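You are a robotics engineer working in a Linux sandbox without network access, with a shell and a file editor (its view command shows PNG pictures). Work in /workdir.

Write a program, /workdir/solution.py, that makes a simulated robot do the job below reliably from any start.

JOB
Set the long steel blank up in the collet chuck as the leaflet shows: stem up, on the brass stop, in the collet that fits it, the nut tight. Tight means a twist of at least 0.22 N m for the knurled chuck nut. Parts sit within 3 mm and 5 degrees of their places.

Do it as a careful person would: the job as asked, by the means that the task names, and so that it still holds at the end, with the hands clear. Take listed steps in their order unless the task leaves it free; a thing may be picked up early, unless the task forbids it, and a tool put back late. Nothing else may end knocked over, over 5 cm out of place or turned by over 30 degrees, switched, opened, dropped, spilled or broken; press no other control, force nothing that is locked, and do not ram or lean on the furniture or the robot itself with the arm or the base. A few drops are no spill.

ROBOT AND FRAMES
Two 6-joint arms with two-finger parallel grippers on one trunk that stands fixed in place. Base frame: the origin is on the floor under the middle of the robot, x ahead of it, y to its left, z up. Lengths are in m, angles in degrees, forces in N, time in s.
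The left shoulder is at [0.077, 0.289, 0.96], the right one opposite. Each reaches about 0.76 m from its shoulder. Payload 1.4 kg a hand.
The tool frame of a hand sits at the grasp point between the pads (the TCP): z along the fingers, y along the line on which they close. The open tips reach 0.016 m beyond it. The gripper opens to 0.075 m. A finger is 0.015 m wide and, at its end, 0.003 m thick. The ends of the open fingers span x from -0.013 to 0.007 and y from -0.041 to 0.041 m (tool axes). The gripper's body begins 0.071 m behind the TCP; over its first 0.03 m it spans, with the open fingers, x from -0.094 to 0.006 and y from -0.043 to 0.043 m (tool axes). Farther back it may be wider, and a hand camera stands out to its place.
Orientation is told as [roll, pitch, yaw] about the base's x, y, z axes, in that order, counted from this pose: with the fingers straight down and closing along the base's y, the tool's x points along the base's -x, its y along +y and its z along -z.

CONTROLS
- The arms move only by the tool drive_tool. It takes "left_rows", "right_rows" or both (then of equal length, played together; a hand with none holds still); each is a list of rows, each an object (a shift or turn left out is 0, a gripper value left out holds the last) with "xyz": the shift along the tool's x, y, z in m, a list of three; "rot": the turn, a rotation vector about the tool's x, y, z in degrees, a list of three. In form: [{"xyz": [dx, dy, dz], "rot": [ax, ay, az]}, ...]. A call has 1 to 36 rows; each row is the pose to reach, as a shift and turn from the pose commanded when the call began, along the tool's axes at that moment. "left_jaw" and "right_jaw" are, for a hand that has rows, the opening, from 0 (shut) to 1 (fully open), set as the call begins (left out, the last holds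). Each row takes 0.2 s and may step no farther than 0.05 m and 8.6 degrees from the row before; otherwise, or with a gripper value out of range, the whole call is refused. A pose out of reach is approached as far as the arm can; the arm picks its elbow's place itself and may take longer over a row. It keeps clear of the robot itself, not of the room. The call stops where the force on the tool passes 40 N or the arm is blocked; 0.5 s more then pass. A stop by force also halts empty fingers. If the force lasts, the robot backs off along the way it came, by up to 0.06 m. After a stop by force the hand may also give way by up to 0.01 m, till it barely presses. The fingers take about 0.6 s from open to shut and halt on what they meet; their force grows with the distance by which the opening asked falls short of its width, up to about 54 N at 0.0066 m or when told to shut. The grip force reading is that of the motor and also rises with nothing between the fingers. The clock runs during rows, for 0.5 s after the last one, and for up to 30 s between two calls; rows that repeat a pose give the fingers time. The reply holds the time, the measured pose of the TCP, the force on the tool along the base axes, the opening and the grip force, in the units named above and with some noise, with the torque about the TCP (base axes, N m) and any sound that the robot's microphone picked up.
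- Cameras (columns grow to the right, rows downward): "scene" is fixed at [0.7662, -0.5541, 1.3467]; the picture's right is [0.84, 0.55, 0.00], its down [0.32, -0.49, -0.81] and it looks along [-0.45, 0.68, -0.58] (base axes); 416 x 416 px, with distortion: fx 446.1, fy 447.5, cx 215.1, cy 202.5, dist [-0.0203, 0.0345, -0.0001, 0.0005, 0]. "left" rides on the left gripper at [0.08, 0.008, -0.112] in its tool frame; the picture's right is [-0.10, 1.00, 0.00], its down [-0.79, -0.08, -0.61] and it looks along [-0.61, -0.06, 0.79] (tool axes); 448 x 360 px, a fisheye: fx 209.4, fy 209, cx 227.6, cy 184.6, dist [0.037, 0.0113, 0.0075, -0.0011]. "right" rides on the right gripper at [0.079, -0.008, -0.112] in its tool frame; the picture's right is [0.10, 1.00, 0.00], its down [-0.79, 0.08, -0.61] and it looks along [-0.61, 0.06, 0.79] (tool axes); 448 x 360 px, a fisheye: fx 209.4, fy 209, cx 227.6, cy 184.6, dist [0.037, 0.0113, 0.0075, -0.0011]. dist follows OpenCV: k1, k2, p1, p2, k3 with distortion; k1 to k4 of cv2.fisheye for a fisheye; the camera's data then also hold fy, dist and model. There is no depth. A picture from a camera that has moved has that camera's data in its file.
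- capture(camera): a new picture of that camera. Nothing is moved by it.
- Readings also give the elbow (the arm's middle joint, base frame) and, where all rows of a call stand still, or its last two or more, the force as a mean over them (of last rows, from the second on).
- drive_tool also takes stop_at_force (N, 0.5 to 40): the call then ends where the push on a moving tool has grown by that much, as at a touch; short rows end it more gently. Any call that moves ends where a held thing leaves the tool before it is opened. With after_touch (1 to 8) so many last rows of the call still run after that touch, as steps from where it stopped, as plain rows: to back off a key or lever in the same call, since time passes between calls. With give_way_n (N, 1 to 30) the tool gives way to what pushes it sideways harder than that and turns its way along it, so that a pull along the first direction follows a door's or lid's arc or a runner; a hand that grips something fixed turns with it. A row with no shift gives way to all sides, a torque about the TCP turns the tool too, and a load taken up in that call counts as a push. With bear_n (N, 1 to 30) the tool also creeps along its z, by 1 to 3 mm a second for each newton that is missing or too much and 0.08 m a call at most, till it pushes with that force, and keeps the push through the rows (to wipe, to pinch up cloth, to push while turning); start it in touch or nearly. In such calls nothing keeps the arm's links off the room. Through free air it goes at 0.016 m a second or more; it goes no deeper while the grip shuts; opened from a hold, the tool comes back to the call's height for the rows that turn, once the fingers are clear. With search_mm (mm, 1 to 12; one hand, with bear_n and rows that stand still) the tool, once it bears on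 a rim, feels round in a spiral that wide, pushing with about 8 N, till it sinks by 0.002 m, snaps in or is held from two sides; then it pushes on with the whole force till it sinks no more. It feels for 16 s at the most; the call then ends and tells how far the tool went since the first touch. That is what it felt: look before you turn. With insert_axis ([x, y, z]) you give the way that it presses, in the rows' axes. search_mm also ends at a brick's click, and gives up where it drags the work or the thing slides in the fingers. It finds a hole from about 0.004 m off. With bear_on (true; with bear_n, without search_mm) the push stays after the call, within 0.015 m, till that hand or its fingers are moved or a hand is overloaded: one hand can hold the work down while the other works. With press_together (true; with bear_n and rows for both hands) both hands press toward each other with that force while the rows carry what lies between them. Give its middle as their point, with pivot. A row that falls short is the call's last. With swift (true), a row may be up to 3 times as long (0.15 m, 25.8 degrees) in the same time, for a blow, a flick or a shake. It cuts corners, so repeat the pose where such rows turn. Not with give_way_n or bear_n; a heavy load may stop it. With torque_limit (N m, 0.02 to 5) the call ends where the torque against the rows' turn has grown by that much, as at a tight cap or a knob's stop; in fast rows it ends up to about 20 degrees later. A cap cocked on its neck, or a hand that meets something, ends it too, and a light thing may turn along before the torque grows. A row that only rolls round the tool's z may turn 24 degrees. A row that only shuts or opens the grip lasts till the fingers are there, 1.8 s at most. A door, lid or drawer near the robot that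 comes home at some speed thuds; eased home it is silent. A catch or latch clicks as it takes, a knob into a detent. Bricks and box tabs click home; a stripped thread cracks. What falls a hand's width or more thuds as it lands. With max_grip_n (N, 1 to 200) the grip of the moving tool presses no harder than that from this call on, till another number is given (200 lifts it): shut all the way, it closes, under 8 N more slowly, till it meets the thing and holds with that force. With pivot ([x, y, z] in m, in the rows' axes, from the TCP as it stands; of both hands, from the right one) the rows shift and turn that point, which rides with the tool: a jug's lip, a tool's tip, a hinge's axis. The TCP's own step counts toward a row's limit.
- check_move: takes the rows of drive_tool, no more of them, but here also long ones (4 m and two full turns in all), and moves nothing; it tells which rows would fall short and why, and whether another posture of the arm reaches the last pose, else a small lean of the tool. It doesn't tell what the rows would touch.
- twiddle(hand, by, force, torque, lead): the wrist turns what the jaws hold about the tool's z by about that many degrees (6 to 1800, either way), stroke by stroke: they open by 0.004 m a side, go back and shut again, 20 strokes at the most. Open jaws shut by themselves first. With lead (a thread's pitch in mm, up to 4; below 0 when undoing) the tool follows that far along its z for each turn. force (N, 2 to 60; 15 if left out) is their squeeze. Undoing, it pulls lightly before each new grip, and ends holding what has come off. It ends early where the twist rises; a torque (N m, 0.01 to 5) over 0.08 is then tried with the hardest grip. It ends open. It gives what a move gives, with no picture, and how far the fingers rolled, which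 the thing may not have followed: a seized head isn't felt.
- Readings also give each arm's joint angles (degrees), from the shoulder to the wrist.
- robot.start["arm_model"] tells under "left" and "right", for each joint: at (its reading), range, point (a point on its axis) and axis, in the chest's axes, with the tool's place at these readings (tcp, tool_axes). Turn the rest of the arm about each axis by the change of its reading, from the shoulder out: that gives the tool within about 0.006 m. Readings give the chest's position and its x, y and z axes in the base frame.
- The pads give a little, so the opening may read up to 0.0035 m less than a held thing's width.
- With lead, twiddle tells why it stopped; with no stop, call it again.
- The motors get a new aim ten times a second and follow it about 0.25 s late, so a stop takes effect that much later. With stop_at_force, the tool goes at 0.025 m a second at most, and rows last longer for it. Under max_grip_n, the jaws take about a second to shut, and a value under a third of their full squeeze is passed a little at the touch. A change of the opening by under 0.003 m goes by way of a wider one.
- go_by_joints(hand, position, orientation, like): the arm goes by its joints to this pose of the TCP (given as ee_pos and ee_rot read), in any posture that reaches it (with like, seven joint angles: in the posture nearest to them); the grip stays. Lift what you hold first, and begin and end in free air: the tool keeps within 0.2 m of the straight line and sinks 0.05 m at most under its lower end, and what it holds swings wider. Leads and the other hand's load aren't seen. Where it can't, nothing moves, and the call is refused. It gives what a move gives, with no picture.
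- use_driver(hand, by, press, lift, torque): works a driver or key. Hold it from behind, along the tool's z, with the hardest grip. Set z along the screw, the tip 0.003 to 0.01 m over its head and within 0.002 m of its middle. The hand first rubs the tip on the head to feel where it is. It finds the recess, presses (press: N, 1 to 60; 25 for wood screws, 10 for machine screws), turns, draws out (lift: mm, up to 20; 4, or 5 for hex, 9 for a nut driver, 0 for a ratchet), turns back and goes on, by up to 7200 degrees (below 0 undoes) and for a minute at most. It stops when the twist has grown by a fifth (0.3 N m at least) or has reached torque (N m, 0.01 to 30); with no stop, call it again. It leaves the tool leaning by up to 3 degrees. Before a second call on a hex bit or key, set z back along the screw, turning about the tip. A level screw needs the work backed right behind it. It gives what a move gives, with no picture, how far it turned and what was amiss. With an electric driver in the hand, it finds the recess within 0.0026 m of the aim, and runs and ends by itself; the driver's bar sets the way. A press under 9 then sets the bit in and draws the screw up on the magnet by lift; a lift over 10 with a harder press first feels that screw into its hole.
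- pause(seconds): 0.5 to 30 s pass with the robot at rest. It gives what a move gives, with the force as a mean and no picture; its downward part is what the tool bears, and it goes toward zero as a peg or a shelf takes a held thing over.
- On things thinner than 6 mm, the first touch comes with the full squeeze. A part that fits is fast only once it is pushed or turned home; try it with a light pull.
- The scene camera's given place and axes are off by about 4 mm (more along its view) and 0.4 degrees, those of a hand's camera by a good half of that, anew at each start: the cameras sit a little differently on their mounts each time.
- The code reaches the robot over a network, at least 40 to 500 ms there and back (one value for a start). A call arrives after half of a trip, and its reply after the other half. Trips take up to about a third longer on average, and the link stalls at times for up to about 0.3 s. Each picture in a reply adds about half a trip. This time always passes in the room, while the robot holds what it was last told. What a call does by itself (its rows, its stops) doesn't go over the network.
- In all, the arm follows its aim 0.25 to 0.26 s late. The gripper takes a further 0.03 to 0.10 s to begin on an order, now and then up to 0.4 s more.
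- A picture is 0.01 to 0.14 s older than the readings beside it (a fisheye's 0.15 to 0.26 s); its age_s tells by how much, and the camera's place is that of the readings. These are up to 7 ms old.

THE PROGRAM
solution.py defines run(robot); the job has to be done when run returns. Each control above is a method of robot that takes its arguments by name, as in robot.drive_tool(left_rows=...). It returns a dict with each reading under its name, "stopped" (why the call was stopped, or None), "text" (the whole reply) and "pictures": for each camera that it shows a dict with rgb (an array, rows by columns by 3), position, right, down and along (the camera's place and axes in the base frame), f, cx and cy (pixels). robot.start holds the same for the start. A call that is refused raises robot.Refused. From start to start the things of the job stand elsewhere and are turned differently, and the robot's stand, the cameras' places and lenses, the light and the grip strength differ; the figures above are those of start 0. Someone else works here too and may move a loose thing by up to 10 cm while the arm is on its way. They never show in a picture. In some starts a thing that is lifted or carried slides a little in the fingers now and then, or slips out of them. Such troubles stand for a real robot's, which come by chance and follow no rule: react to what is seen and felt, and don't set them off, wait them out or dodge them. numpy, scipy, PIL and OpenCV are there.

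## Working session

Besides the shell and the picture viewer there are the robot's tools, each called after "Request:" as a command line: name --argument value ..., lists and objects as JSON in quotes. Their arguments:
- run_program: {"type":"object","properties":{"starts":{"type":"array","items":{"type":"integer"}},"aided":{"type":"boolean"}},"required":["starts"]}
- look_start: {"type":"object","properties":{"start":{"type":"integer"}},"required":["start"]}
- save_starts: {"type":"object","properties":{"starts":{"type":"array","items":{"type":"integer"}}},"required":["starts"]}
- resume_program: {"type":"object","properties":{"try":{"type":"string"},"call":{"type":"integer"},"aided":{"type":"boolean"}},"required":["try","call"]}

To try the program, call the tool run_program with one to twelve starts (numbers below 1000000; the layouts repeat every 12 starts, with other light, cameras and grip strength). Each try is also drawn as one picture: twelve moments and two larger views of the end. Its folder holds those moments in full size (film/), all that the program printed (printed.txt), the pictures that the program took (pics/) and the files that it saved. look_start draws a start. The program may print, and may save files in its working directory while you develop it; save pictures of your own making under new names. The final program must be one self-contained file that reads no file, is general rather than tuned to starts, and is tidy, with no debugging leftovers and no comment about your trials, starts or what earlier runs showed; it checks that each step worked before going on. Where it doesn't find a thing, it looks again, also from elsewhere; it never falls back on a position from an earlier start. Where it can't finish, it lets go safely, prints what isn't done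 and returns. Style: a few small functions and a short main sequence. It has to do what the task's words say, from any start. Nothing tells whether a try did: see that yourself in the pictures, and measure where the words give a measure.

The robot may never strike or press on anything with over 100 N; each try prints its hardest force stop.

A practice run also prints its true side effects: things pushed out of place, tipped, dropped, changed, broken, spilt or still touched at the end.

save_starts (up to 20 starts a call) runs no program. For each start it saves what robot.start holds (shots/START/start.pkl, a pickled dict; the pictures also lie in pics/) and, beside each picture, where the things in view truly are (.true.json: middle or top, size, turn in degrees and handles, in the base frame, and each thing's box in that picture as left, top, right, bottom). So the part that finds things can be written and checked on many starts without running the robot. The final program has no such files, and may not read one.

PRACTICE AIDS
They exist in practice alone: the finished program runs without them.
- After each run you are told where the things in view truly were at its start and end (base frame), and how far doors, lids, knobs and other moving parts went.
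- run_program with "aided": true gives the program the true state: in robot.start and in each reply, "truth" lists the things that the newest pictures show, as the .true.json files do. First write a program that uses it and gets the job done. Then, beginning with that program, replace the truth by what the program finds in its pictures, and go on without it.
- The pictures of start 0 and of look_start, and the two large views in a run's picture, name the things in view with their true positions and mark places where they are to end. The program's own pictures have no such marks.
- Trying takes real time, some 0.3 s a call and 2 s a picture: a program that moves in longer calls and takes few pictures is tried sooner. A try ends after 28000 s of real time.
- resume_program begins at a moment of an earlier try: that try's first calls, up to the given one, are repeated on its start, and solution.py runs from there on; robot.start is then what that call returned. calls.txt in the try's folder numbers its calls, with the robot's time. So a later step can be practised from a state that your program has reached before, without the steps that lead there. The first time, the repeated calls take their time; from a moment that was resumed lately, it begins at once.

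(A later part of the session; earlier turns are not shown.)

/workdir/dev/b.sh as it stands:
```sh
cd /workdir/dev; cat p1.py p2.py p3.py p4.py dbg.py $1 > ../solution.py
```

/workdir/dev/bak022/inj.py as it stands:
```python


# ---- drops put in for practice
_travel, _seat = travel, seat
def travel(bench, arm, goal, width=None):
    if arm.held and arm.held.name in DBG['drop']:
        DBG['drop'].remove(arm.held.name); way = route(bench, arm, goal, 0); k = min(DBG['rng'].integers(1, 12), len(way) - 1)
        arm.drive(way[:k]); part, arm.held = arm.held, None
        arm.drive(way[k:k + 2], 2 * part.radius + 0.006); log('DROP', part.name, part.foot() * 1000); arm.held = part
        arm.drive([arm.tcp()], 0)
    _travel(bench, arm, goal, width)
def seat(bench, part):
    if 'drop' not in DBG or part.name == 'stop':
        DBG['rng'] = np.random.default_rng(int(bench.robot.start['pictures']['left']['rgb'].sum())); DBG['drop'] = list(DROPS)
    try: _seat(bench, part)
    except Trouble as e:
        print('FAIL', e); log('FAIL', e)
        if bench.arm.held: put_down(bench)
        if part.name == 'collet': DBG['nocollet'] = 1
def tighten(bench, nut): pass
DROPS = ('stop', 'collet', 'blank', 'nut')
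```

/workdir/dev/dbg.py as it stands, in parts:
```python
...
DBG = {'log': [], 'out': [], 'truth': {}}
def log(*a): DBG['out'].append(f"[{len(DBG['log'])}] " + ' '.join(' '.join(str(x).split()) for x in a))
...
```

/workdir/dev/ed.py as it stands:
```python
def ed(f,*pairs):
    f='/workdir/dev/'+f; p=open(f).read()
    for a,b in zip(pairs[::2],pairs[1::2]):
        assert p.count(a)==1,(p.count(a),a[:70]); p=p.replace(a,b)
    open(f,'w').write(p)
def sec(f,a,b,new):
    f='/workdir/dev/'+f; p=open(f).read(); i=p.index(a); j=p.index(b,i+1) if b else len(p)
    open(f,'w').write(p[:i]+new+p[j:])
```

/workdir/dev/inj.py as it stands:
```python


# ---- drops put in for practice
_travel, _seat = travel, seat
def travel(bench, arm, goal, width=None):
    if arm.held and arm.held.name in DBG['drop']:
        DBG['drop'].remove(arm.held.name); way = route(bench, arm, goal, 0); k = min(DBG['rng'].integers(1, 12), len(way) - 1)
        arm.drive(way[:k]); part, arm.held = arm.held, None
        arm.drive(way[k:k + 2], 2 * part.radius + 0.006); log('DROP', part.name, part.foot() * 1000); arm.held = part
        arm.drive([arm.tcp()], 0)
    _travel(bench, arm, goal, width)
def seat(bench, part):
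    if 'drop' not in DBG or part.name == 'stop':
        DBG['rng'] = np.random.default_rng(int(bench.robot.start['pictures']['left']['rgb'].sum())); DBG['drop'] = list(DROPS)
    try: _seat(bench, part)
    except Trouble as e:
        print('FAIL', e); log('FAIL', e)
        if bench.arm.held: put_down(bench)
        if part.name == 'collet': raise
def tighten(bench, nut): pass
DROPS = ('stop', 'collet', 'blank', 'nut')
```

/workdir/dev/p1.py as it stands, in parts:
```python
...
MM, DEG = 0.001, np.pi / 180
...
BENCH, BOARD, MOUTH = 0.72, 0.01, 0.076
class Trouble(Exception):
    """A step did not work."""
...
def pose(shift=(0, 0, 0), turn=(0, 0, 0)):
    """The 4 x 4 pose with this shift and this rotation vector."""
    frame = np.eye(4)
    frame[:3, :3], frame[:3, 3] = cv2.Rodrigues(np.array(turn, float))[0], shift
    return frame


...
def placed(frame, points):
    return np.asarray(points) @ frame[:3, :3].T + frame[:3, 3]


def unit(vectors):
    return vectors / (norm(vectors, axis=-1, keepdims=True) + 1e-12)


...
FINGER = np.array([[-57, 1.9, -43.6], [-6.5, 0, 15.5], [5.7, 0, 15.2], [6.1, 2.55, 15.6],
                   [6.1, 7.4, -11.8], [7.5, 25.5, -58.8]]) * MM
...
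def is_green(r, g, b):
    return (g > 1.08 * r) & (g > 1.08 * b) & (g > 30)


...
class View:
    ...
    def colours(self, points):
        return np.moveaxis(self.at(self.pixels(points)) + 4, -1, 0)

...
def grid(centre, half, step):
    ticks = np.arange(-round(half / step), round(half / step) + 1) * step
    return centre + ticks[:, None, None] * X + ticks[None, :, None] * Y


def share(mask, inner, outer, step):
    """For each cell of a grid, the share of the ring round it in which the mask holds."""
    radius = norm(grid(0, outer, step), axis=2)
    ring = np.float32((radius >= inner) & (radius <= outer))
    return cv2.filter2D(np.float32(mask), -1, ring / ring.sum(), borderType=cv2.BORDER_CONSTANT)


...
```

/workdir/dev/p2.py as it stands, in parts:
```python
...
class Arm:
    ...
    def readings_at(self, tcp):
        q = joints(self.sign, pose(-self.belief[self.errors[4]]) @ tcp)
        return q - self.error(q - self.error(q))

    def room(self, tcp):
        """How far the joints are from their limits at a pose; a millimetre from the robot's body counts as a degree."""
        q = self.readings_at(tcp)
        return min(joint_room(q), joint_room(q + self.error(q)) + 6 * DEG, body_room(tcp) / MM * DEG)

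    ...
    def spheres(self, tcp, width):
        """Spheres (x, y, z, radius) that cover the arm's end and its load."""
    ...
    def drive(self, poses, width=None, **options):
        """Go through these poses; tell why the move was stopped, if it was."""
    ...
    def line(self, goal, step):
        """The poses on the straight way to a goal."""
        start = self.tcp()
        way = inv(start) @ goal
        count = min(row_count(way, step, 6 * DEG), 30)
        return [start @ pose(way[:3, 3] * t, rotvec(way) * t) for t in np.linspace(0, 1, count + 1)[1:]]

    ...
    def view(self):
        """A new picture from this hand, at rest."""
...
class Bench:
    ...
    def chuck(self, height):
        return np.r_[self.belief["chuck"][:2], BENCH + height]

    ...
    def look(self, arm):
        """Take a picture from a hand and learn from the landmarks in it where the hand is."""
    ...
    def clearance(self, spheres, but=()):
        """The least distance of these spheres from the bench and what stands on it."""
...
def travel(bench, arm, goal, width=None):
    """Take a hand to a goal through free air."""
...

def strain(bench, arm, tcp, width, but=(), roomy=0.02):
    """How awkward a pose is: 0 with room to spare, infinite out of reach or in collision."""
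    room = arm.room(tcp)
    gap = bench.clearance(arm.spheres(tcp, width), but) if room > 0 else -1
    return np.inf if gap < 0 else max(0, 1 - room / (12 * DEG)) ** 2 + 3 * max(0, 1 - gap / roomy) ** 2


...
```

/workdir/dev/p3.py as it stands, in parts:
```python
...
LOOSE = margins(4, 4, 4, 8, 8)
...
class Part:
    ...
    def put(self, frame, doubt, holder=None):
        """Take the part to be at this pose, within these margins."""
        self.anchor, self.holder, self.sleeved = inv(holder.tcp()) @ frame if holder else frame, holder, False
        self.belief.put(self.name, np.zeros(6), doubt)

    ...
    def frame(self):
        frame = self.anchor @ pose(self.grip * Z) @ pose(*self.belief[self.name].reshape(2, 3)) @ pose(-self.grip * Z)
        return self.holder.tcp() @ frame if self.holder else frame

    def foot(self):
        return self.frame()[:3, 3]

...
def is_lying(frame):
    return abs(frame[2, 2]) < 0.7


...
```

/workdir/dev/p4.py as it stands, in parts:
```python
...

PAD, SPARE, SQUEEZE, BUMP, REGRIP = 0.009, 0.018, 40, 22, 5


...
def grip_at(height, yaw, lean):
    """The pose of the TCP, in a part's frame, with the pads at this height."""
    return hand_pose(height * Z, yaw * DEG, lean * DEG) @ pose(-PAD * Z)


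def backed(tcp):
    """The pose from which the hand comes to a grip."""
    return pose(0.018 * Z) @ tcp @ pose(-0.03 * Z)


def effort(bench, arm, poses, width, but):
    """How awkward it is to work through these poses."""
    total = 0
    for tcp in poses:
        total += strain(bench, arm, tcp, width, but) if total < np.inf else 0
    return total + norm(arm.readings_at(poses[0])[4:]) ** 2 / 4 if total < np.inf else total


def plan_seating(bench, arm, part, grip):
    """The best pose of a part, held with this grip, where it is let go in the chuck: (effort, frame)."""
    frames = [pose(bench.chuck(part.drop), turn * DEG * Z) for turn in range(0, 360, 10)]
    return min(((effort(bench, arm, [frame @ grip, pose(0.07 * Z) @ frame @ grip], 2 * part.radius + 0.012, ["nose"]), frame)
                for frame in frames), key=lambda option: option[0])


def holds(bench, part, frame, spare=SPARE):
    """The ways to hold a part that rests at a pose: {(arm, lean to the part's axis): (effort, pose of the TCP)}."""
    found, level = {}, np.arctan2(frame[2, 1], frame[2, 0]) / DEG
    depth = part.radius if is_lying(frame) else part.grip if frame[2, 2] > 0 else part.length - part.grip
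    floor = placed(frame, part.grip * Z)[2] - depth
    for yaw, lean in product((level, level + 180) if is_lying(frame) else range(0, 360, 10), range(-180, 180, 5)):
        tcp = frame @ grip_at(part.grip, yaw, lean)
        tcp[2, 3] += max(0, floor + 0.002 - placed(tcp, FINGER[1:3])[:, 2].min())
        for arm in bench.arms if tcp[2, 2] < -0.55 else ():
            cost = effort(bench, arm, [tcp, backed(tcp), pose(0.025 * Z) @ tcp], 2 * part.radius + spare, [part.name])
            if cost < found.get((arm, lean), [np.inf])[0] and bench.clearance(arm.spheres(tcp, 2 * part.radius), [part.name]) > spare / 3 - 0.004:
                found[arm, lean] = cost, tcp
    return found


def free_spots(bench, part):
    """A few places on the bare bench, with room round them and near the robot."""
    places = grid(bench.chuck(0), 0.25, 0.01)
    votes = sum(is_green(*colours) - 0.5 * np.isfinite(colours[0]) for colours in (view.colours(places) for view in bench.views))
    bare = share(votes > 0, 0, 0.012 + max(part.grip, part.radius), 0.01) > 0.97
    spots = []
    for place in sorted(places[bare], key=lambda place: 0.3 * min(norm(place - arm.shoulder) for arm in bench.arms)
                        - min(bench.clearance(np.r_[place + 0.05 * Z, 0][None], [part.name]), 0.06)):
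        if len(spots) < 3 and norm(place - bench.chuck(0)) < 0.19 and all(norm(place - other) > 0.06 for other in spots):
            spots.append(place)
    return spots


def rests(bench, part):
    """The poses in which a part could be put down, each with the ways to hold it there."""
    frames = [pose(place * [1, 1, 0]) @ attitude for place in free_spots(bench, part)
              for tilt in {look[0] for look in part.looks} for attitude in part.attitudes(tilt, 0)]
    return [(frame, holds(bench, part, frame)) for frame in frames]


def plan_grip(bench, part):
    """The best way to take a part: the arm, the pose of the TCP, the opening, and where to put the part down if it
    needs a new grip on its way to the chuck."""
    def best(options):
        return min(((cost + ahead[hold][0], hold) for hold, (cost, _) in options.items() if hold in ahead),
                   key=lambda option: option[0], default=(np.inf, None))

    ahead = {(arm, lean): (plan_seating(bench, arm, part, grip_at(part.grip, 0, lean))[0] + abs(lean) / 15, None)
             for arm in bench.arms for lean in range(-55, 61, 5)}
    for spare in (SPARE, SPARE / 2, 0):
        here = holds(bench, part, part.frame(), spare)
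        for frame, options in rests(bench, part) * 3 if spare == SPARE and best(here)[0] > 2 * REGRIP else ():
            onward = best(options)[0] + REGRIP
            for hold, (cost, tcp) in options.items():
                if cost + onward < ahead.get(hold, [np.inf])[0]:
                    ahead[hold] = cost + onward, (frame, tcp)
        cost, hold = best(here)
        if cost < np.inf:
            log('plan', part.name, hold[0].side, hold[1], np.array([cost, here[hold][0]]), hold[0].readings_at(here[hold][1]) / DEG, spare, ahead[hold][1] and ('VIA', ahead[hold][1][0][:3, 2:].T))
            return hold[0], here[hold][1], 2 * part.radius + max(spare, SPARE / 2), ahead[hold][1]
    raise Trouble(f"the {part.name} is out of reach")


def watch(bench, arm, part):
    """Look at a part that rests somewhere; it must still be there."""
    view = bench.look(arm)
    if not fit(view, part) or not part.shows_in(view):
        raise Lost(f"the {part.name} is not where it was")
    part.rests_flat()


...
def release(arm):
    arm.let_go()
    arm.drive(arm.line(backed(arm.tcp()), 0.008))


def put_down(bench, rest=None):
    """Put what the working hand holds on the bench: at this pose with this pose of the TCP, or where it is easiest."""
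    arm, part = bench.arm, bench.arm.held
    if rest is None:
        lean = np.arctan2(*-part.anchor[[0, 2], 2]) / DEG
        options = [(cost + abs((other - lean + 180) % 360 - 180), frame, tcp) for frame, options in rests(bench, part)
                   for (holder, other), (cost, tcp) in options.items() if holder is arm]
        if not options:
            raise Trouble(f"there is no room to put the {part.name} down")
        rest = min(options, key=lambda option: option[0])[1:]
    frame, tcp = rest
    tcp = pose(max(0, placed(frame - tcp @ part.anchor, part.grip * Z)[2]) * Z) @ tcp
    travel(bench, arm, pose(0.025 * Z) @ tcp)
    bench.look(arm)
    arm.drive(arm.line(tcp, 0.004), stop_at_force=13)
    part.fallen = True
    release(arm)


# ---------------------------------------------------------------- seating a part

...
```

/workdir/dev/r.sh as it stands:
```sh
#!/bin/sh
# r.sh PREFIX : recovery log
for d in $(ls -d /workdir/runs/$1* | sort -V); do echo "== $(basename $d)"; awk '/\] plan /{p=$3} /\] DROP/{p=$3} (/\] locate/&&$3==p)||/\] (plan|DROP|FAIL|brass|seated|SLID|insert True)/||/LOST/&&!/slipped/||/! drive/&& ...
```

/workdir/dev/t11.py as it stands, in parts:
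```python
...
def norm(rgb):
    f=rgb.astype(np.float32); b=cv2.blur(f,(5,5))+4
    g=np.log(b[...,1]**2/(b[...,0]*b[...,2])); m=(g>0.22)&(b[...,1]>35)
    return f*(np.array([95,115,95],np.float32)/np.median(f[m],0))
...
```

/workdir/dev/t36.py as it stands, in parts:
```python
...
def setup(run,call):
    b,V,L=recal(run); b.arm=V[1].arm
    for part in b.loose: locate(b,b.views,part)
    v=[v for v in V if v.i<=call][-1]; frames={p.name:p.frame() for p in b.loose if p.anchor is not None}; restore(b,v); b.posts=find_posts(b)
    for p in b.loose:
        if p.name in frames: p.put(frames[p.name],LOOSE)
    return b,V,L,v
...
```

Request:
run_program --starts '[15,16,17,18,19,20,21,22]' --aided true

```text
start 15: the program ran to its end; ended at 1090 s after 465 calls; force stops 0; side effects: none; picture: runs/024_start15/film.png
truly, at the start (base frame, m): depth stop middle [0.69, -0.039, 0.735], turned 109.0 degrees; red-ringed collet middle [0.408, 0.145, 0.738], turned -157.0 degrees; long steel blank middle [0.593, -0.019, 0.772], turned -45.0 degrees; knurled chuck nut middle [0.503, 0.086, 0.733], turned 49.0 degrees; yellow-ringed collet middle [0.277, 0.117, 0.748], turned -45.0 degrees; blue-ringed collet middle [0.364, 0.204, 0.748], turned -45.0 degrees; collet board middle [0.32, 0.16, 0.729], turned -45.0 degrees; collet chuck leaflet middle [0.608, 0.178, 0.867], turned -47.0 degrees; chuck parts board middle [0.547, -0.066, 0.732], turned -45.0 degrees; round nozzle middle [0.574, -0.185, 0.746], turned -45.0 degrees; coolant valve fitting middle [0.634, -0.125, 0.759], turned -45.0 degrees; two-way branch middle [0.625, -0.236, 0.752], turned -45.0 degrees; hose board middle [0.631, -0.179, 0.73], turned -45.0 degrees; short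 hose piece middle [0.689, -0.173, 0.751], turned -45.0 degrees
truly, at the end (base frame, m): depth stop middle [0.695, -0.036, 0.728], turned 116.0 degrees; red-ringed collet middle [0.395, 0.009, 0.784], turned -75.0 degrees; long steel blank middle [0.395, 0.009, 0.782], turned -35.0 degrees; knurled chuck nut middle [0.578, 0.062, 0.733], turned 91.0 degrees; blue-ringed collet middle [0.364, 0.204, 0.748], turned -45.0 degrees; collet board middle [0.32, 0.16, 0.729], turned -45.0 degrees; yellow-ringed collet middle [0.277, 0.117, 0.748], turned -45.0 degrees
the stop slipped out of the fingers
FAIL the stop is out of reach
the collet slipped out of the fingers
the collet is not where it was
the collet is not where it was
the blank slipped out of the fingers
FAIL the blank is out of reach
the nut slipped out of the fingers
FAIL the nut is out of reach

start 16: the program ran to its end; ended at 226 s after 104 calls; force stops 0; side effects: none; picture: runs/024_start16/film.png
truly, at the start (base frame, m): depth stop middle [0.571, 0.103, 0.735], turned 8.0 degrees; red-ringed collet middle [0.568, 0.183, 0.738], turned 120.0 degrees; long steel blank middle [0.624, -0.027, 0.772], turned -106.0 degrees; knurled chuck nut middle [0.433, 0.183, 0.738], turned 116.0 degrees; yellow-ringed collet middle [0.478, 0.287, 0.748], turned -90.0 degrees; round nozzle middle [0.475, -0.137, 0.746], turned -90.0 degrees; collet board middle [0.54, 0.287, 0.729], turned -90.0 degrees; two-way branch middle [0.475, -0.209, 0.752], turned -90.0 degrees; blue-ringed collet middle [0.602, 0.287, 0.748], turned -90.0 degrees; hose board middle [0.52, -0.173, 0.73], turned -90.0 degrees; coolant valve fitting middle [0.56, -0.137, 0.759], turned -90.0 degrees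; chuck parts board middle [0.561, -0.009, 0.732], turned -106.0 degrees; short hose piece middle [0.565, -0.209, 0.751], turned -90.0 degrees; collet chuck leaflet middle [0.764, 0.122, 0.867], turned -87.0 degrees
truly, at the end (base frame, m): depth stop middle [0.669, 0.116, 0.728], turned 98.0 degrees; red-ringed collet middle [0.657, 0.224, 0.731], turned -166.0 degrees; long steel blank middle [0.624, -0.027, 0.772], turned -106.0 degrees; knurled chuck nut middle [0.433, 0.183, 0.738], turned 116.0 degrees; yellow-ringed collet middle [0.478, 0.287, 0.748], turned -90.0 degrees; two-way branch middle [0.475, -0.209, 0.752], turned -90.0 degrees
the stop slipped out of the fingers
FAIL the stop is out of reach
the collet slipped out of the fingers
FAIL the collet is out of reach
Stopped, since the collet is out of reach. Not done: the stop is not on the chuck, the collet is not on the chuck, the blank is not on the chuck, the nut is not on the chuck, the nut is not tight.

start 17: the program ran to its end; ended at 653 s after 365 calls; force stops 0; side effects: none; picture: runs/024_start17/film.png
truly, at the start (base frame, m): depth stop middle [0.447, -0.056, 0.735], turned -14.0 degrees; red-ringed collet middle [0.407, 0.113, 0.738], turned -1.0 degrees; long steel blank middle [0.575, -0.02, 0.772], turned -40.0 degrees; knurled chuck nut middle [0.469, 0.085, 0.733], turned 123.0 degrees; yellow-ringed collet middle [0.276, 0.117, 0.748], turned -45.0 degrees; blue-ringed collet middle [0.364, 0.204, 0.748], turned -45.0 degrees; collet board middle [0.32, 0.161, 0.729], turned -45.0 degrees; collet chuck leaflet middle [0.623, 0.191, 0.867], turned -45.0 degrees; chuck parts board middle [0.532, -0.07, 0.732], turned -40.0 degrees
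truly, at the end (base frame, m): red-ringed collet middle [0.395, 0.01, 0.788], turned -40.0 degrees; long steel blank middle [0.395, 0.01, 0.812], turned -33.0 degrees; knurled chuck nut middle [0.506, -0.011, 0.733], turned 3.0 degrees; blue-ringed collet middle [0.364, 0.204, 0.748], turned -45.0 degrees; collet board middle [0.32, 0.161, 0.729], turned -45.0 degrees; yellow-ringed collet middle [0.276, 0.117, 0.748], turned -45.0 degrees
the stop slipped out of the fingers
the collet slipped out of the fingers
the blank slipped out of the fingers
the nut slipped out of the fingers
FAIL the nut is out of reach

start 18: the program ran to its end; ended at 297 s after 166 calls; force stops 0; side effects: none; picture: runs/024_start18/film.png
truly, at the start (base frame, m): depth stop middle [0.423, 0.444, 0.735], turned 109.0 degrees; red-ringed collet middle [0.427, 0.238, 0.738], turned -17.0 degrees; long steel blank middle [0.573, 0.371, 0.772], turned -38.0 degrees; knurled chuck nut middle [0.266, 0.356, 0.733], turned -51.0 degrees; yellow-ringed collet middle [0.241, 0.435, 0.748], turned -45.0 degrees; collet board middle [0.285, 0.479, 0.729], turned -45.0 degrees; blue-ringed collet middle [0.329, 0.522, 0.748], turned -45.0 degrees; round nozzle middle [0.539, 0.133, 0.746], turned -45.0 degrees; two-way branch middle [0.59, 0.082, 0.752], turned -45.0 degrees; chuck parts board middle [0.533, 0.318, 0.732], turned -38.0 degrees; hose board middle [0.596, 0.139, 0.73], turned -45.0 degrees; collet chuck leaflet middle [0.565, 0.533, 0.867], turned -45.0 degrees; coolant valve fitting middle [0.599, 0.193, 0.759], turned -45.0 degrees
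truly, at the end (base frame, m): depth stop middle [0.36, 0.327, 0.755], turned 97.0 degrees; red-ringed collet middle [0.437, 0.216, 0.738], turned 72.0 degrees; long steel blank middle [0.573, 0.371, 0.772], turned -38.0 degrees; knurled chuck nut middle [0.266, 0.356, 0.733], turned -51.0 degrees; yellow-ringed collet middle [0.241, 0.435, 0.748], turned -45.0 degrees; collet board middle [0.285, 0.479, 0.729], turned -45.0 degrees; blue-ringed collet middle [0.329, 0.522, 0.748], turned -45.0 degrees; collet chuck leaflet middle [0.565, 0.533, 0.867], turned -45.0 degrees; chuck parts board middle [0.533, 0.318, 0.732], turned -38.0 degrees
the stop is not where it was
the stop slipped out of the fingers
the collet slipped out of the fingers
FAIL the collet is out of reach
Stopped, since the collet is out of reach. Not done: the collet is not on the chuck, the blank is not on the chuck, the nut is not on the chuck, the nut is not tight.

start 19: the program ran to its end; ended at 525 s after 282 calls; force stops 0; side effects: none; picture: runs/024_start19/film.png
truly, at the start (base frame, m): depth stop middle [0.373, -0.068, 0.735], turned -21.0 degrees; red-ringed collet middle [0.425, 0.209, 0.738], turned -24.0 degrees; long steel blank middle [0.599, -0.009, 0.772], turned -50.0 degrees; knurled chuck nut middle [0.473, 0.155, 0.733], turned -70.0 degrees; yellow-ringed collet middle [0.276, 0.117, 0.748], turned -45.0 degrees; blue-ringed collet middle [0.364, 0.204, 0.748], turned -45.0 degrees; collet board middle [0.32, 0.161, 0.729], turned -45.0 degrees; collet chuck leaflet middle [0.609, 0.198, 0.867], turned -46.0 degrees; chuck parts board middle [0.548, -0.052, 0.732], turned -50.0 degrees; round nozzle middle [0.574, -0.185, 0.746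], turned -45.0 degrees; coolant valve fitting middle [0.634, -0.125, 0.759], turned -45.0 degrees
truly, at the end (base frame, m): depth stop middle [0.176, -0.015, 0.054], turned -59.0 degrees; red-ringed collet middle [0.395, 0.009, 0.784], turned -45.0 degrees; long steel blank middle [0.599, -0.009, 0.772], turned -50.0 degrees; knurled chuck nut middle [0.473, 0.155, 0.733], turned -70.0 degrees; blue-ringed collet middle [0.364, 0.204, 0.748], turned -45.0 degrees; collet board middle [0.32, 0.161, 0.729], turned -45.0 degrees; yellow-ringed collet middle [0.276, 0.117, 0.748], turned -45.0 degrees
the stop slipped out of the fingers
FAIL the stop was not found
the collet slipped out of the fingers
FAIL the collet was not found
Stopped, since the collet was not found. Not done: the stop is not on the chuck, the collet is not on the chuck, the blank is not on the chuck, the nut is not on the chuck, the nut is not tight.

start 20: the program ran to its end; ended at 405 s after 210 calls; force stops 0; side effects: cc collet was dropped, not set down; cc stop was dropped, not set down; picture: runs/024_start20/film.png
truly, at the start (base frame, m): depth stop middle [0.338, 0.073, 0.735], turned 33.0 degrees; red-ringed collet middle [0.634, 0.027, 0.738], turned -115.0 degrees; long steel blank middle [0.563, -0.018, 0.772], turned -48.0 degrees; knurled chuck nut middle [0.506, 0.132, 0.733], turned 42.0 degrees; blue-ringed collet middle [0.364, 0.204, 0.748], turned -45.0 degrees; yellow-ringed collet middle [0.276, 0.117, 0.748], turned -45.0 degrees; collet board middle [0.32, 0.161, 0.729], turned -45.0 degrees; collet chuck leaflet middle [0.601, 0.215, 0.867], turned -45.0 degrees; chuck parts board middle [0.514, -0.062, 0.732], turned -48.0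 degrees; round nozzle middle [0.574, -0.185, 0.746], turned -45.0 degrees
truly, at the end (base frame, m): depth stop middle [0.396, 0.009, 0.755], turned 26.0 degrees; red-ringed collet middle [0.628, 0.049, 0.731], turned -142.0 degrees; long steel blank middle [0.563, -0.018, 0.772], turned -48.0 degrees; knurled chuck nut middle [0.506, 0.132, 0.733], turned 42.0 degrees; blue-ringed collet middle [0.364, 0.204, 0.748], turned -45.0 degrees; collet board middle [0.32, 0.161, 0.729], turned -45.0 degrees; yellow-ringed collet middle [0.276, 0.117, 0.748], turned -45.0 degrees
the stop slipped out of the fingers
the stop is not where it was
the collet slipped out of the fingers
the collet slipped out of the fingers
FAIL the collet is out of reach
Stopped, since the collet is out of reach. Not done: the collet is not on the chuck, the blank is not on the chuck, the nut is not on the chuck, the nut is not tight.

start 21: the program ran to its end; ended at 628 s after 344 calls; force stops 0; side effects: none; picture: runs/024_start21/film.png
truly, at the start (base frame, m): depth stop middle [0.494, 0.047, 0.735], turned -75.0 degrees; red-ringed collet middle [0.395, 0.13, 0.738], turned 58.0 degrees; long steel blank middle [0.587, 0.038, 0.772], turned -43.0 degrees; knurled chuck nut middle [0.685, -0.032, 0.733], turned 93.0 degrees; yellow-ringed collet middle [0.277, 0.117, 0.748], turned -45.0 degrees; blue-ringed collet middle [0.364, 0.204, 0.748], turned -45.0 degrees; collet board middle [0.32, 0.16, 0.729], turned -45.0 degrees; collet chuck leaflet middle [0.598, 0.213, 0.867], turned -44.0 degrees; chuck parts board middle [0.542, -0.01, 0.732], turned -43.0 degrees; round nozzle middle [0.574, -0.185, 0.746], turned -45.0 degrees
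truly, at the end (base frame, m): red-ringed collet middle [0.395, 0.009, 0.788], turned 8.0 degrees; long steel blank middle [0.612, -0.093, 0.726], turned 135.0 degrees; knurled chuck nut middle [0.395, 0.009, 0.801], turned 94.0 degrees; blue-ringed collet middle [0.364, 0.204, 0.748], turned -45.0 degrees; collet board middle [0.32, 0.16, 0.729], turned -45.0 degrees; yellow-ringed collet middle [0.277, 0.117, 0.748], turned -45.0 degrees
the stop slipped out of the fingers
the collet slipped out of the fingers
the blank slipped out of the fingers
FAIL the blank is out of reach
the nut slipped out of the fingers
the nut slipped out of the fingers

start 22: the program ran to its end; ended at 897 s after 401 calls; force stops 0; side effects: cc blank was dropped, not set down; cc stop was dropped, not set down; picture: runs/024_start22/film.png
truly, at the start (base frame, m): depth stop middle [0.43, 0.167, 0.735], turned -132.0 degrees; red-ringed collet middle [0.479, 0.205, 0.738], turned -130.0 degrees; long steel blank middle [0.563, 0.055, 0.772], turned -25.0 degrees; knurled chuck nut middle [0.679, -0.024, 0.733], turned -113.0 degrees; blue-ringed collet middle [0.364, 0.204, 0.748], turned -45.0 degrees; collet board middle [0.32, 0.16, 0.729], turned -45.0 degrees; round nozzle middle [0.574, -0.185, 0.746], turned -45.0 degrees; two-way branch middle [0.625, -0.236, 0.752], turned -45.0 degrees; yellow-ringed collet middle [0.277, 0.117, 0.748], turned -45.0 degrees
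truly, at the end (base frame, m): depth stop middle [0.488, 0.18, 0.728], turned -141.0 degrees; red-ringed collet middle [0.395, 0.009, 0.785], turned 159.0 degrees; long steel blank middle [0.395, 0.009, 0.783], turned -35.0 degrees; knurled chuck nut middle [0.395, 0.009, 0.801], turned -80.0 degrees; blue-ringed collet middle [0.364, 0.204, 0.748], turned -45.0 degrees; collet board middle [0.32, 0.16, 0.729], turned -45.0 degrees; yellow-ringed collet middle [0.277, 0.117, 0.748], turned -45.0 degrees
the stop slipped out of the fingers
FAIL the stop is out of reach
the collet slipped out of the fingers
the blank slipped out of the fingers
FAIL the blank was not found
the nut slipped out of the fingers
```

```bash
cd /workdir/dev && sh r.sh 024 | grep -vE 'thud|held|brass|DROP' | cut -c1-115
```

```text
== 024_start15
[44] plan stop right 50 [4.66 1.33] 0.018
[111] locate stop 0.8 [694.8 -33.3 723.6] [-0.9 -0.44 0.01] stop:[695. -36. 728.] tilt 90
[111] FAIL the stop is out of reach
[111] plan collet left 0 [0.03 0. ] 0.018
[145] locate collet 0.66 [436.1 117.1 730.2] [ 0.81 -0.57 0.14] collet:[433. 117. 731.] tilt 81
[145] plan collet left 95 [8.84 0.01] 0.018 ('VIA', ([[ 0.5 , -0.86, 0.14], [ 0.37, 0.14, 0.73]]))
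[176] locate collet 0.71 [369.1 123.9 732.6] [ 0.3 -0.94 0.13] collet:[367. 124. 731.] tilt 81
[176] plan collet right -55 [6.73 2.42] 0.018
[192] LOST the collet is not where it was
[207] locate collet 0.72 [370.8 122.8 730.3] [ 0.3 -0.95 0.13] collet:[367. 124. 731.] tilt 81
[207] plan collet right -55 [6.68 2.35] 0.018
[220] LOST the collet is not where it was
[235] locate collet 0.69 [370.2 123.9 726.8] [ 0.31 -0.94 0.13] collet:[367. 124. 731.] tilt 81
[235] plan collet right -65 [9.06 0.84] 0.018 ('VIA', ([[-0.7 , -0.7 , 0.14], [ 0.42, 0.15, 0.73]]))
[274] locate collet 0.83 [406.6 139.6 729.4] [-0.7 -0.7 0.12] collet:[405. 140. 731.] tilt 81
[274] plan collet right -40 [3.25 0.04] 0.018
[313] seated? collet -3.5
[313] plan blank right 30 [2.31 0.31] 0.018
[347] locate blank 0.72 [565. -22. 772.] [ 0.01 -0. 1. ] blank:[562. -24. 772.] tilt 0
[347] plan blank right 25 [1.67 0. ] 0.018
[378] seated? blank inf
[389] locate blank 0.34 [398. 8.2 815.7] [0. 0.01 1. ] blank:[395. 9. 782.] tilt 0
[401] locate blank 0.22 [398. 8.2 815.7] [0. 0.01 1. ] blank:[395. 9. 782.] tilt 0
[412] locate blank 0.37 [398. 8.2 815.7] [0. 0.01 1. ] blank:[395. 9. 782.] tilt 0
[426] locate blank 0.37 [ 558.4 -194.9 725.8] [-0.73 0.68 -0. ] blank:[395. 9. 782.] tilt 0
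[426] FAIL the blank is out of reach
[426] plan nut left 0 [0.07 0.07] 0.018
[462] locate nut 0.58 [578.4 64.5 733.8] [ 0. -0.01 -1. ] nut:[578. 62. 733.] tilt 180
[462] FAIL the nut is out of reach
== 024_start16
[33] plan stop left 20 [1.33 0. ] 0.018
[70] locate stop 0.95 [676. 114.2 727.7] [-0.99 -0.12 0.01] stop:[669. 116. 728.] tilt 90
[70] FAIL the stop is out of reach
[70] plan collet left 15 [1. 0.] 0.018
[101] locate collet 0.74 [664. 222.3 731.8] [0.3 0.94 0.14] collet:[657. 224. 731.] tilt 81
[101] FAIL the collet is out of reach
== 024_start17
[32] plan stop right 0 [0.24 0.01] 0.018
[96] locate stop 0.86 [476.4 -90.7 737.1] [-0.69 0.72 0. ] stop:[478. -84. 738.] tilt 91
[96] plan stop left -70 [9.18 0.16] 0.018 ('VIA', ([[-0.87, 0.5 , 0. ], [ 0.37, 0.07, 0.73]]))
[144] locate stop 0.89 [354.7 80.1 728.1] [-0.87 0.5 -0. ] stop:[352. 85. 728.] tilt 90
[144] plan stop left -50 [3.97 0.08] 0.018
[177] plan collet left 0 [0.08 0.04] 0.018
[208] locate collet 0.87 [409.8 96.2 737.7] collet:[409. 102. 738.] tilt 0
[208] plan collet left 0 [0.31 0.26] 0.018
[236] seated? collet 0.1
[236] plan blank right 25 [1.67 0. ] 0.018
[269] locate blank 0.63 [573.7 -27. 770.9] [ 0.01 -0. 1. ] blank:[575. -20. 772.] tilt 0
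[269] plan blank right 25 [1.67 0. ] 0.018
[311] seated? blank 0.5
[311] plan nut left 0 [0.03 0. ] 0.018
[347] locate nut 0.48 [472.1 77.2 837.5] [-0.01 0. 1. ] nut:[506. -11. 733.] tilt 180
[361] locate nut 0.56 [504.8 -16.3 731.6] [ 0.01 -0.01 -1. ] nut:[506. -11. 733.] tilt 180
[361] FAIL the nut is out of reach
== 024_start18
[30] plan stop left 0 [0. 0.] 0.018
[36] LOST the stop is not where it was
[47] locate stop 0.94 [448.7 358.6 735. ] stop:[461. 358. 735.] tilt 0
[47] plan stop left 0 [0.02 0.02] 0.018
[80] locate stop 0.95 [448.5 359.6 735.7] stop:[460. 358. 735.] tilt 0
[80] plan stop left 0 [0.03 0.03] 0.018
[111] plan collet left 0 [0. 0.] 0.018
[140] seated? collet inf
[151] locate collet 0.48 [357.3 322. 854.5] collet:[437. 216. 738.] tilt 180
[163] locate collet 0.37 [425.4 218.4 737.8] [ 0.02 -0.01 -1. ] collet:[437. 216. 738.] tilt 180
[163] FAIL the collet is out of reach
== 024_start19
[33] plan stop left 0 [0.46 0.37] 0.018
[65] locate stop 0.11 [377.7 -50.6 856.8] stop:[176. -15. 54.] tilt 90
[77] locate stop 0.1 [377.7 -50.6 856.8] stop:[176. -15. 54.] tilt 90
[89] locate stop 0 [377.7 -50.6 856.8] stop:[176. -15. 54.] tilt 90
[101] locate stop 0.21 [377.7 -50.6 856.8] stop:[176. -15. 54.] tilt 90
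[112] locate stop 0 [377.7 -50.6 856.8] stop:[176. -15. 54.] tilt 90
[112] FAIL the stop was not found
[112] plan collet left 0 [0.19 0.02] 0.018
[146] locate collet 0.86 [422.1 210.7 738.4] collet:[426. 209. 738.] tilt 0
[146] plan collet left 0 [0.18 0.02] 0.018
[175] seated? collet -4.4
[186] locate collet 0.24 [395.3 11.8 792.5] collet:[395. 9. 784.] tilt 1
[227] locate collet 0.11 [395.3 11.8 792.5] collet:[395. 9. 784.] tilt 1
[241] locate collet 0.1 [395.3 11.8 792.5] collet:[395. 9. 784.] tilt 1
[253] locate collet 0.35 [395.3 11.8 792.5] collet:[395. 9. 784.] tilt 1
[265] locate collet 0 [395.3 11.8 792.5] collet:[395. 9. 784.] tilt 1
[279] locate collet 0.12 [395.3 11.8 792.5] collet:[395. 9. 784.] tilt 1
[279] FAIL the collet was not found
== 024_start20
[32] plan stop right 0 [0.21 0.01] 0.018
[95] locate stop 0.54 [330.3 39.1 740.3] [ 0.28 -0.12 0.95] stop:[334. 45. 735.] tilt 0
[95] plan stop right 0 [0.39 0.38] 0.018
[102] LOST the stop is not where it was
[114] locate stop 0.93 [366.9 95.7 736.6] stop:[367. 103. 735.] tilt 0
[114] plan stop left 0 [0.16 0.07] 0.018
[146] plan collet left 35 [2.65 0.32] 0.018
[174] locate collet 0.86 [632.6 19.8 735.5] [ 0.02 -0. 1. ] collet:[634. 28. 738.] tilt 0
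[174] plan collet left 40 [2.69 0.02] 0.018
[206] locate collet 0.71 [626.4 40.4 729.2] [0.11 0.98 0.13] collet:[628. 49. 731.] tilt 81
[206] FAIL the collet is out of reach
== 024_start21
[33] plan stop left 5 [0.55 0.22] 0.018
[65] locate stop 0.93 [488. 10.5 727.4] [-0.78 0.62 0. ] stop:[481. 14. 728.] tilt 90
[65] plan stop left -55 [6.71 2.52] 0
[94] plan collet left 0 [0.17 0. ] 0.018
[125] locate collet 0.85 [400.6 127.2 737. ] collet:[395. 131. 738.] tilt 0
[125] plan collet left 0 [0.16 0. ] 0.018
[157] seated? collet -0.0
[157] plan blank left 30 [2. 0.] 0.018
[194] locate blank 0.68 [617.8 -94.1 724.5] [0.7 0.72 0. ] blank:[612. -93. 726.] tilt 90
[194] FAIL the blank is out of reach
[194] plan nut right 50 [5.28 1.95] 0.018
[255] locate nut 0.92 [644.8 -18.4 732. ] nut:[643. -15. 733.] tilt 0
[255] plan nut left 45 [3.13 0.13] 0.018
[292] locate nut 0.85 [642.5 -15.5 732.9] [-0. -0.01 1. ] nut:[638. -13. 733.] tilt 0
[292] plan nut right 40 [2.97 0.3 ] 0.018
[341] seated? nut 2.1
== 024_start22
[31] plan stop left 0 [0.22 0. ] 0.018
[61] locate stop 0.72 [491.1 175.7 726.4] [-0.66 0.76 0. ] stop:[488. 180. 728.] tilt 90
[61] FAIL the stop is out of reach
[61] plan collet left -20 [2.93 1.19] 0.018
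[92] locate collet 0.86 [445.7 84.3 737.3] [ 0.01 -0. 1. ] collet:[443. 88. 738.] tilt 0
[92] plan collet left 0 [0.11 0.01] 0.018
[120] seated? collet -3.2
[120] plan blank left 20 [1.34 0. ] 0.018
[162] locate blank 0.63 [530.8 51.8 771.9] [0.01 0. 1. ] blank:[529. 54. 772.] tilt 0
[162] plan blank left 15 [1. 0.] 0.018
[193] seated? blank inf
[204] locate blank 0.29 [396.8 7.1 816. ] [ 0. -0.01 1. ] blank:[395. 9. 783.] tilt 0
[216] locate blank 0.25 [396.8 7.1 816. ] [ 0. -0.01 1. ] blank:[395. 9. 783.] tilt 0
[228] locate blank 0.24 [396.8 7.1 816. ] [ 0. -0.01 1. ] blank:[395. 9. 783.] tilt 0
[270] locate blank 0.27 [396.8 7.1 816. ] [ 0. -0.01 1. ] blank:[395. 9. 783.] tilt 0
[283] locate blank 0.18 [396.8 7.1 816. ] [ 0. -0.01 1. ] blank:[395. 9. 783.] tilt 0
[298] locate blank 0.28 [396.8 7.1 816. ] [ 0. -0.01 1. ] blank:[395. 9. 783.] tilt 0
[309] locate blank 0.44 [396.8 7.1 816. ] [ 0. -0.01 1. ] blank:[395. 9. 783.] tilt 0
[322] locate blank 0.24 [396.8 7.1 816. ] [ 0. -0.01 1. ] blank:[395. 9. 783.] tilt 0
[322] FAIL the blank was not found
[322] plan nut right 45 [3.6 0.58] 0.018
[366] locate nut 0.95 [661.2 -36.5 730.4] nut:[662. -32. 733.] tilt 0
[366] plan nut right 45 [3.75 0.73] 0.018
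[398] seated? nut 1.8
```

```bash
cd /workdir/dev && cat > e4.py <<'E'
from ed import *
ed('p2.py', 'def strain(bench, arm, tcp, width, but=(), roomy=0.02):', 'def strain(bench, arm, tcp, width, but=(), roomy=0.02, slack=0):',
'bench.clearance(arm.spheres(tcp, width), but) if room > 0 else -1', 'bench.clearance(arm.spheres(tcp, width), but) + slack if room > 0 else -1')
ed('p4.py', 'def effort(bench, arm, poses, width, but):', 'def effort(bench, arm, poses, width, but, slack=0):',
'strain(bench, arm, tcp, width, but) if total', 'strain(bench, arm, tcp, width, but, slack=slack) if total',
'''PAD, SPARE, SQUEEZE, BUMP, REGRIP = 0.009, 0.018, 40, 22, 5
''', '''PAD, SQUEEZE, BUMP, REGRIP = 0.009, 40, 22, 5
OPENINGS = ((0.018, 0, 0), (0.009, 0.002, 2.5), (0.008, 0.006, 9))  # spare width, safety margin given up, extra effort
''')
sec('p4.py', 'def holds', 'def free_spots', '''def over_floor(part, frame, tcp, width):
    """A grip drawn back until the open fingers clear what the part rests on; None if they would then miss it."""
    centre = placed(frame, part.grip * Z)
    tips = placed(tcp, np.concatenate([(FINGER[1:4] + width / 2 * Y) * [1, side, 1] for side in (1, -1)])) - centre
    if not is_lying(frame):
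        return pose(max(0, 0.002 - tips[:, 2].min() - (part.grip if frame[2, 2] > 0 else part.length - part.grip)) * Z) @ tcp
    up = unit(np.cross(frame[:3, 2], tcp[:3, 1]))
    up *= np.sign(up[2])
    lift = max(0, 0.0015 - part.radius - tips[:, 2].min()) / up[2]
    return pose(lift * up) @ tcp if (tips @ up).min() + lift < -0.0015 else None


def holds(bench, part, frame, step=5):
    """The ways to hold a part that rests at a pose: {(arm, lean to the part's axis): (effort, pose of the TCP, opening)}."""
    found, level = {}, np.arctan2(frame[2, 1], frame[2, 0]) / DEG * is_lying(frame)
    for yaw, lean, arm in product(range(0, 360, 2 * step), range(-180, 180, step), bench.arms):
        grip = frame @ grip_at(part.grip, level + yaw, lean)
        for spare, slack, cost in OPENINGS if grip[2, 2] < -0.55 and arm.room(grip) > 0 else ():
            width, cost = 2 * part.radius + spare, cost + 8 * abs(grip[2, 1]) * is_lying(frame)
            tcp, least = over_floor(part, frame, grip, width), found.get((arm, lean), [np.inf])[0]
            if tcp is not None and cost < least:
                cost += effort(bench, arm, [tcp, backed(tcp), pose(0.025 * Z) @ tcp], width, [part.name], slack)
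                if cost < least and bench.clearance(arm.spheres(tcp, 2 * part.radius), [part.name]) > 0.002 - slack:
                    found[arm, lean] = cost, tcp, width
    return found


''')
sec('p4.py', 'def rests', 'def watch', '''def rests(bench, part):
    """For each pose in which a part could be put down, the ways to hold it there."""
    attitudes = [attitude for tilt in {look[0] for look in part.looks} for attitude in part.attitudes(tilt, 0)[::2]]
    return [holds(bench, part, pose(place * [1, 1, 0]) @ attitude, 15) for place in free_spots(bench, part) for attitude in attitudes]


def plan_grip(bench, part):
    """The best way to take a part: the arm, the pose of the TCP, the opening and, if the part needs a new grip on its
    way to the chuck, the pose of the TCP at which to put it down."""
    def best(options):
        return min(((options[hold][0] + ahead[hold][0], hold) for hold in options if hold in ahead),
                   key=lambda option: option[0], default=(np.inf, None))

    ahead = {(arm, lean): (plan_seating(bench, arm, part, grip_at(part.grip, 0, lean))[0] + abs(lean) / 15, None)
             for arm in bench.arms for lean in range(-55, 61, 5)}
    here = holds(bench, part, part.frame())
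    for options in rests(bench, part) * 3 if best(here)[0] > 2 * REGRIP else ():
        onward = best(options)[0] + REGRIP
        for ((arm, lean), (cost, tcp, _)), tilt in product(options.items(), range(-20, 21, 5)):
            hold, cost = (arm, (lean + tilt + 180) % 360 - 180), cost + onward + (tilt / 10) ** 2
            if cost < ahead.get(hold, [np.inf])[0]:
                ahead[hold] = cost, tcp
    cost, hold = best(here)
    if cost == np.inf:
        raise Trouble(f"the {part.name} is out of reach")
    log('plan', part.name, hold[0].side, hold[1], np.array([cost, here[hold][0]]), hold[0].readings_at(here[hold][1]) / DEG, 'roll', round(np.arcsin(here[hold][1][2, 1]) / DEG), 'spare', round((here[hold][2] - 2 * part.radius) * 1000), '' if ahead[hold][1] is None else ('VIA', (ahead[hold][1] @ inv(grip_at(part.grip, 0, hold[1])))[:3, 2:].T))
    return hold[0], *here[hold][1:], ahead[hold][1]


''')
E
python3 e4.py; sh b.sh; cat > t39.py <<'E'
from t36 import *
import time
for a in sys.argv[1:]:
    run,call,name=a.split(':'); b,V,L,v=setup(run,int(call))
    part=[p for p in b.loose if p.name==name][0]; b.loose=b.loose[b.loose.index(part):]
    part.put([f for f in v.r['fits'] if f[0]==name][-1][1],LOOSE); t=time.time(); S.DBG['out']=['']
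    try: plan_grip(b,part)
    except Trouble as e: print(e,{(a.side,l):round(c[0],1) for (a,l),c in holds(b,part,part.frame()).items()},len(free_spots(b,part)))
    print(a,S.DBG['out'][-1][9:].replace('array',''),round(time.time()-t,1),flush=True)
E
export OMP_NUM_THREADS=1; (python3 t39.py 022_start12:100:stop 022_start23:162:collet 022_start16:128:collet 024_start15:111:stop 024_start15:462:nut 024_start16:70:stop > /tmp/a.txt 2>&1 & python3 t39.py 024_start16:101:collet 024_start17:361:nut 024_start18:163:collet 024_start20:206:collet 024_start21:194:blank 024_start22:61:stop > /tmp/b.txt 2>&1; wait); cat /tmp/a.txt /tmp/b.txt
```

```text
Traceback (most recent call last):
  File "/workdir/dev/t39.py", line 4, in <module>
    run,call,name=a.split(':'); b,V,L,v=setup(run,int(call))
                                        ~~~~~^^^^^^^^^^^^^^^
  File "/workdir/dev/t36.py", line 5, in setup
    for part in b.loose: locate(b,b.views,part)
                         ~~~~~~^^^^^^^^^^^^^^^^
TypeError: locate() missing 1 required positional argument: 'least'
Traceback (most recent call last):
  File "/workdir/dev/t39.py", line 4, in <module>
    run,call,name=a.split(':'); b,V,L,v=setup(run,int(call))
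                                        ~~~~~^^^^^^^^^^^^^^^
  File "/workdir/dev/t36.py", line 5, in setup
    for part in b.loose: locate(b,b.views,part)
                         ~~~~~~^^^^^^^^^^^^^^^^
TypeError: locate() missing 1 required positional argument: 'least'
```

```bash
cd /workdir/dev && sed -i 's/locate(b,b.views,part)/locate(b,b.views,part,0.3)/' t36.py && cat > e5.py <<'E'
from ed import *
sec('p4.py', 'def put_down', '# ---------------------------------------------------------------- seating', '''def put_down(bench, tcp=None):
    """Put what the working hand holds on the bench: with this pose of the TCP, or where it is easiest."""
    arm, part = bench.arm, bench.arm.held
    if tcp is None:
        lean = np.arctan2(*-part.anchor[[0, 2], 2]) / DEG
        options = [(cost + abs((other - lean + 180) % 360 - 180), tcp) for options in rests(bench, part)
                   for (holder, other), (cost, tcp, _) in options.items() if holder is arm]
        if not options:
            raise Trouble(f"there is no room to put the {part.name} down")
        tcp = min(options, key=lambda option: option[0])[1]
    lowest = min(placed(tcp @ part.anchor, outline.solid)[:, 2].min() for outline in part.outlines)
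    tcp = pose(max(0, BENCH - lowest) * Z) @ tcp
    travel(bench, arm, pose(0.025 * Z) @ tcp)
    bench.look(arm)
    arm.drive(arm.line(tcp, 0.004), stop_at_force=13)
    part.fallen = True
    release(arm)


''')
E
python3 e5.py; sh b.sh; cat > p.sh <<'E'
export OMP_NUM_THREADS=1; (python3 t39.py 022_start12:100:stop 022_start23:162:collet 022_start16:128:collet 024_start15:111:stop 024_start15:462:nut 024_start16:70:stop > /tmp/a.txt 2>&1 & python3 t39.py 024_start16:101:collet 024_start17:361:nut 024_start18:163:collet 024_start20:206:collet 024_start21:194:blank 024_start22:61:stop > /tmp/b.txt 2>&1; wait); cat /tmp/a.txt /tmp/b.txt
E
sh p.sh
```

```text
022_start12:100:stop stop right -35 [8.17 5.38] [ 23.03 53.7 98.49 -24.98 -0.85 12.03] roll -10 spare 18  1.9
022_start23:162:collet collet left -35 [7.76 4.92] [-19.26 43.28 121.16 -33.05 5.83 8.7 ] roll 0 spare 9  1.7
022_start16:128:collet collet left 120 [18.08 2.97] [-8.99 77.15 39.93 30.62 -5.62 25.89] roll -20 spare 18 ('VIA', ([[ 0.5 , -0.86, 0.14], [ 0.44, -0.03, 0.73]])) 4.2
024_start15:111:stop stop right -40 [8.85 5.64] [20.94 84.72 31.6 17.19 4.52 2.25] roll 0 spare 9  2.3
024_start15:462:nut nut left -130 [11.95 1.53] [-34.93 73.28 48. 45.08 46.39 82.24] roll -6 spare 18 ('VIA', ([[ 0. , 0.98, -0.17], [ 0.29, 0.02, 0.74]])) 8.0
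024_start16:70:stop stop left -55 [18.48 14.19] [-13.81 79.58 35.32 31.79 -4.68 26.73] roll -20 spare 8  4.0
024_start16:101:collet collet left -75 [14.78 3.86] [ -7.43 77.05 36.58 50.67 -10.28 -104.31] roll 20 spare 18 ('VIA', ([[-0.5 , 0.86, -0.12], [ 0.47, -0.08, 0.74]])) 4.0
024_start17:361:nut nut right 150 [12.71 1.38] [ 20.47 68.07 60.89 43.59 26.83 -91.34] roll 3 spare 18 ('VIA', ([[ 0. , 0.97, -0.26], [ 0.29, 0.02, 0.74]])) 8.0
024_start18:163:collet collet left 140 [26.56 11.84] [-30.22 66.24 73.32 59.97 29.96 -38.13] roll 6 spare 8 ('VIA', ([[ 0.85, -0.49, -0.21], [ 0.35, 0.49, 0.74]])) 8.2
024_start20:206:collet collet left 95 [15.68 6.39] [-25.09 80.52 27.94 53.7 19.07 103.89] roll -20 spare 18 ('VIA', ([[-0. , -1. , 0.05], [ 0.44, 0.21, 0.73]])) 7.4
the blank is out of reach {} 3
024_start21:194:blank  5.3
024_start22:61:stop stop left -90 [21.76 12.72] [-17.87 64.96 61.62 57.74 0.66 -24.51] roll 0 spare 8 ('VIA', ([[-0.87, 0.5 , 0. ], [ 0.4 , 0.1 , 0.73]])) 5.1
```

```bash
cd /workdir/dev && cat > e6.py <<'E'
from ed import *
sec('p4.py', 'def free_spots', 'def rests', '''def free_spots(bench, part):
    """A few places on the bare bench, well off its front edge, with room round them and near the robot."""
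    def awkwardness(place):
        room = bench.clearance(np.r_[place + 0.05 * Z, 0][None], [part.name])
        return 0.3 * min(norm(place - arm.shoulder) for arm in bench.arms) - min(room, 0.06)

    places, spots = grid(bench.chuck(0), 0.25, 0.01), []
    votes = sum(is_green(*colours) - 0.5 * np.isfinite(colours[0]) for colours in (view.colours(places) for view in bench.views))
    bare = share(votes > 0, 0, 0.012 + max(part.grip, part.radius), 0.01) > 0.97
    shifts = places - bench.chuck(0)
    for place in sorted(places[bare & (shifts @ bench.leaflet[:3, 0] > -0.03) & (norm(shifts, axis=2) < 0.19)], key=awkwardness):
        if all(norm(place - other) > 0.045 for other in spots):
            spots.append(place)
    return spots[:5]


''')
ed('inj.py', '''        if part.name == 'collet': raise
''', '''        DBG['failed'] = 1
_is_seated = is_seated
def is_seated(bench, part):
    near = norm((part.foot() - bench.chuck(part.drop))) < 0.008
    return _is_seated(bench, part) or DBG['failed'] and near
''', "DBG['drop'] = list(DROPS)", "DBG['drop'] = list(DROPS); DBG['failed'] = 0")
E
python3 e6.py; sh b.sh inj.py; OMP_NUM_THREADS=1 python3 t39.py 024_start15:462:nut 024_start17:361:nut 024_start18:163:collet
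```

```text
024_start15:462:nut nut left 150 [13.14 1.4 ] [-37.16 77.15 43.61 49.92 26.86 -93.35] roll 6 spare 18 ('VIA', ([[ 0.48, -0.84, -0.26], [ 0.37, 0.13, 0.74]])) 9.3
024_start17:361:nut nut right 150 [13.28 1.38] [ 20.47 68.07 60.89 43.59 26.83 -91.34] roll 3 spare 18 ('VIA', ([[-0.48, 0.84, -0.26], [ 0.38, 0.09, 0.74]])) 10.2
024_start18:163:collet collet left 140 [26.15 11.84] [-30.22 66.24 73.32 59.97 29.96 -38.13] roll 6 spare 8 ('VIA', ([[ 0. , 0.98, -0.21], [ 0.46, 0.33, 0.74]])) 8.7
```

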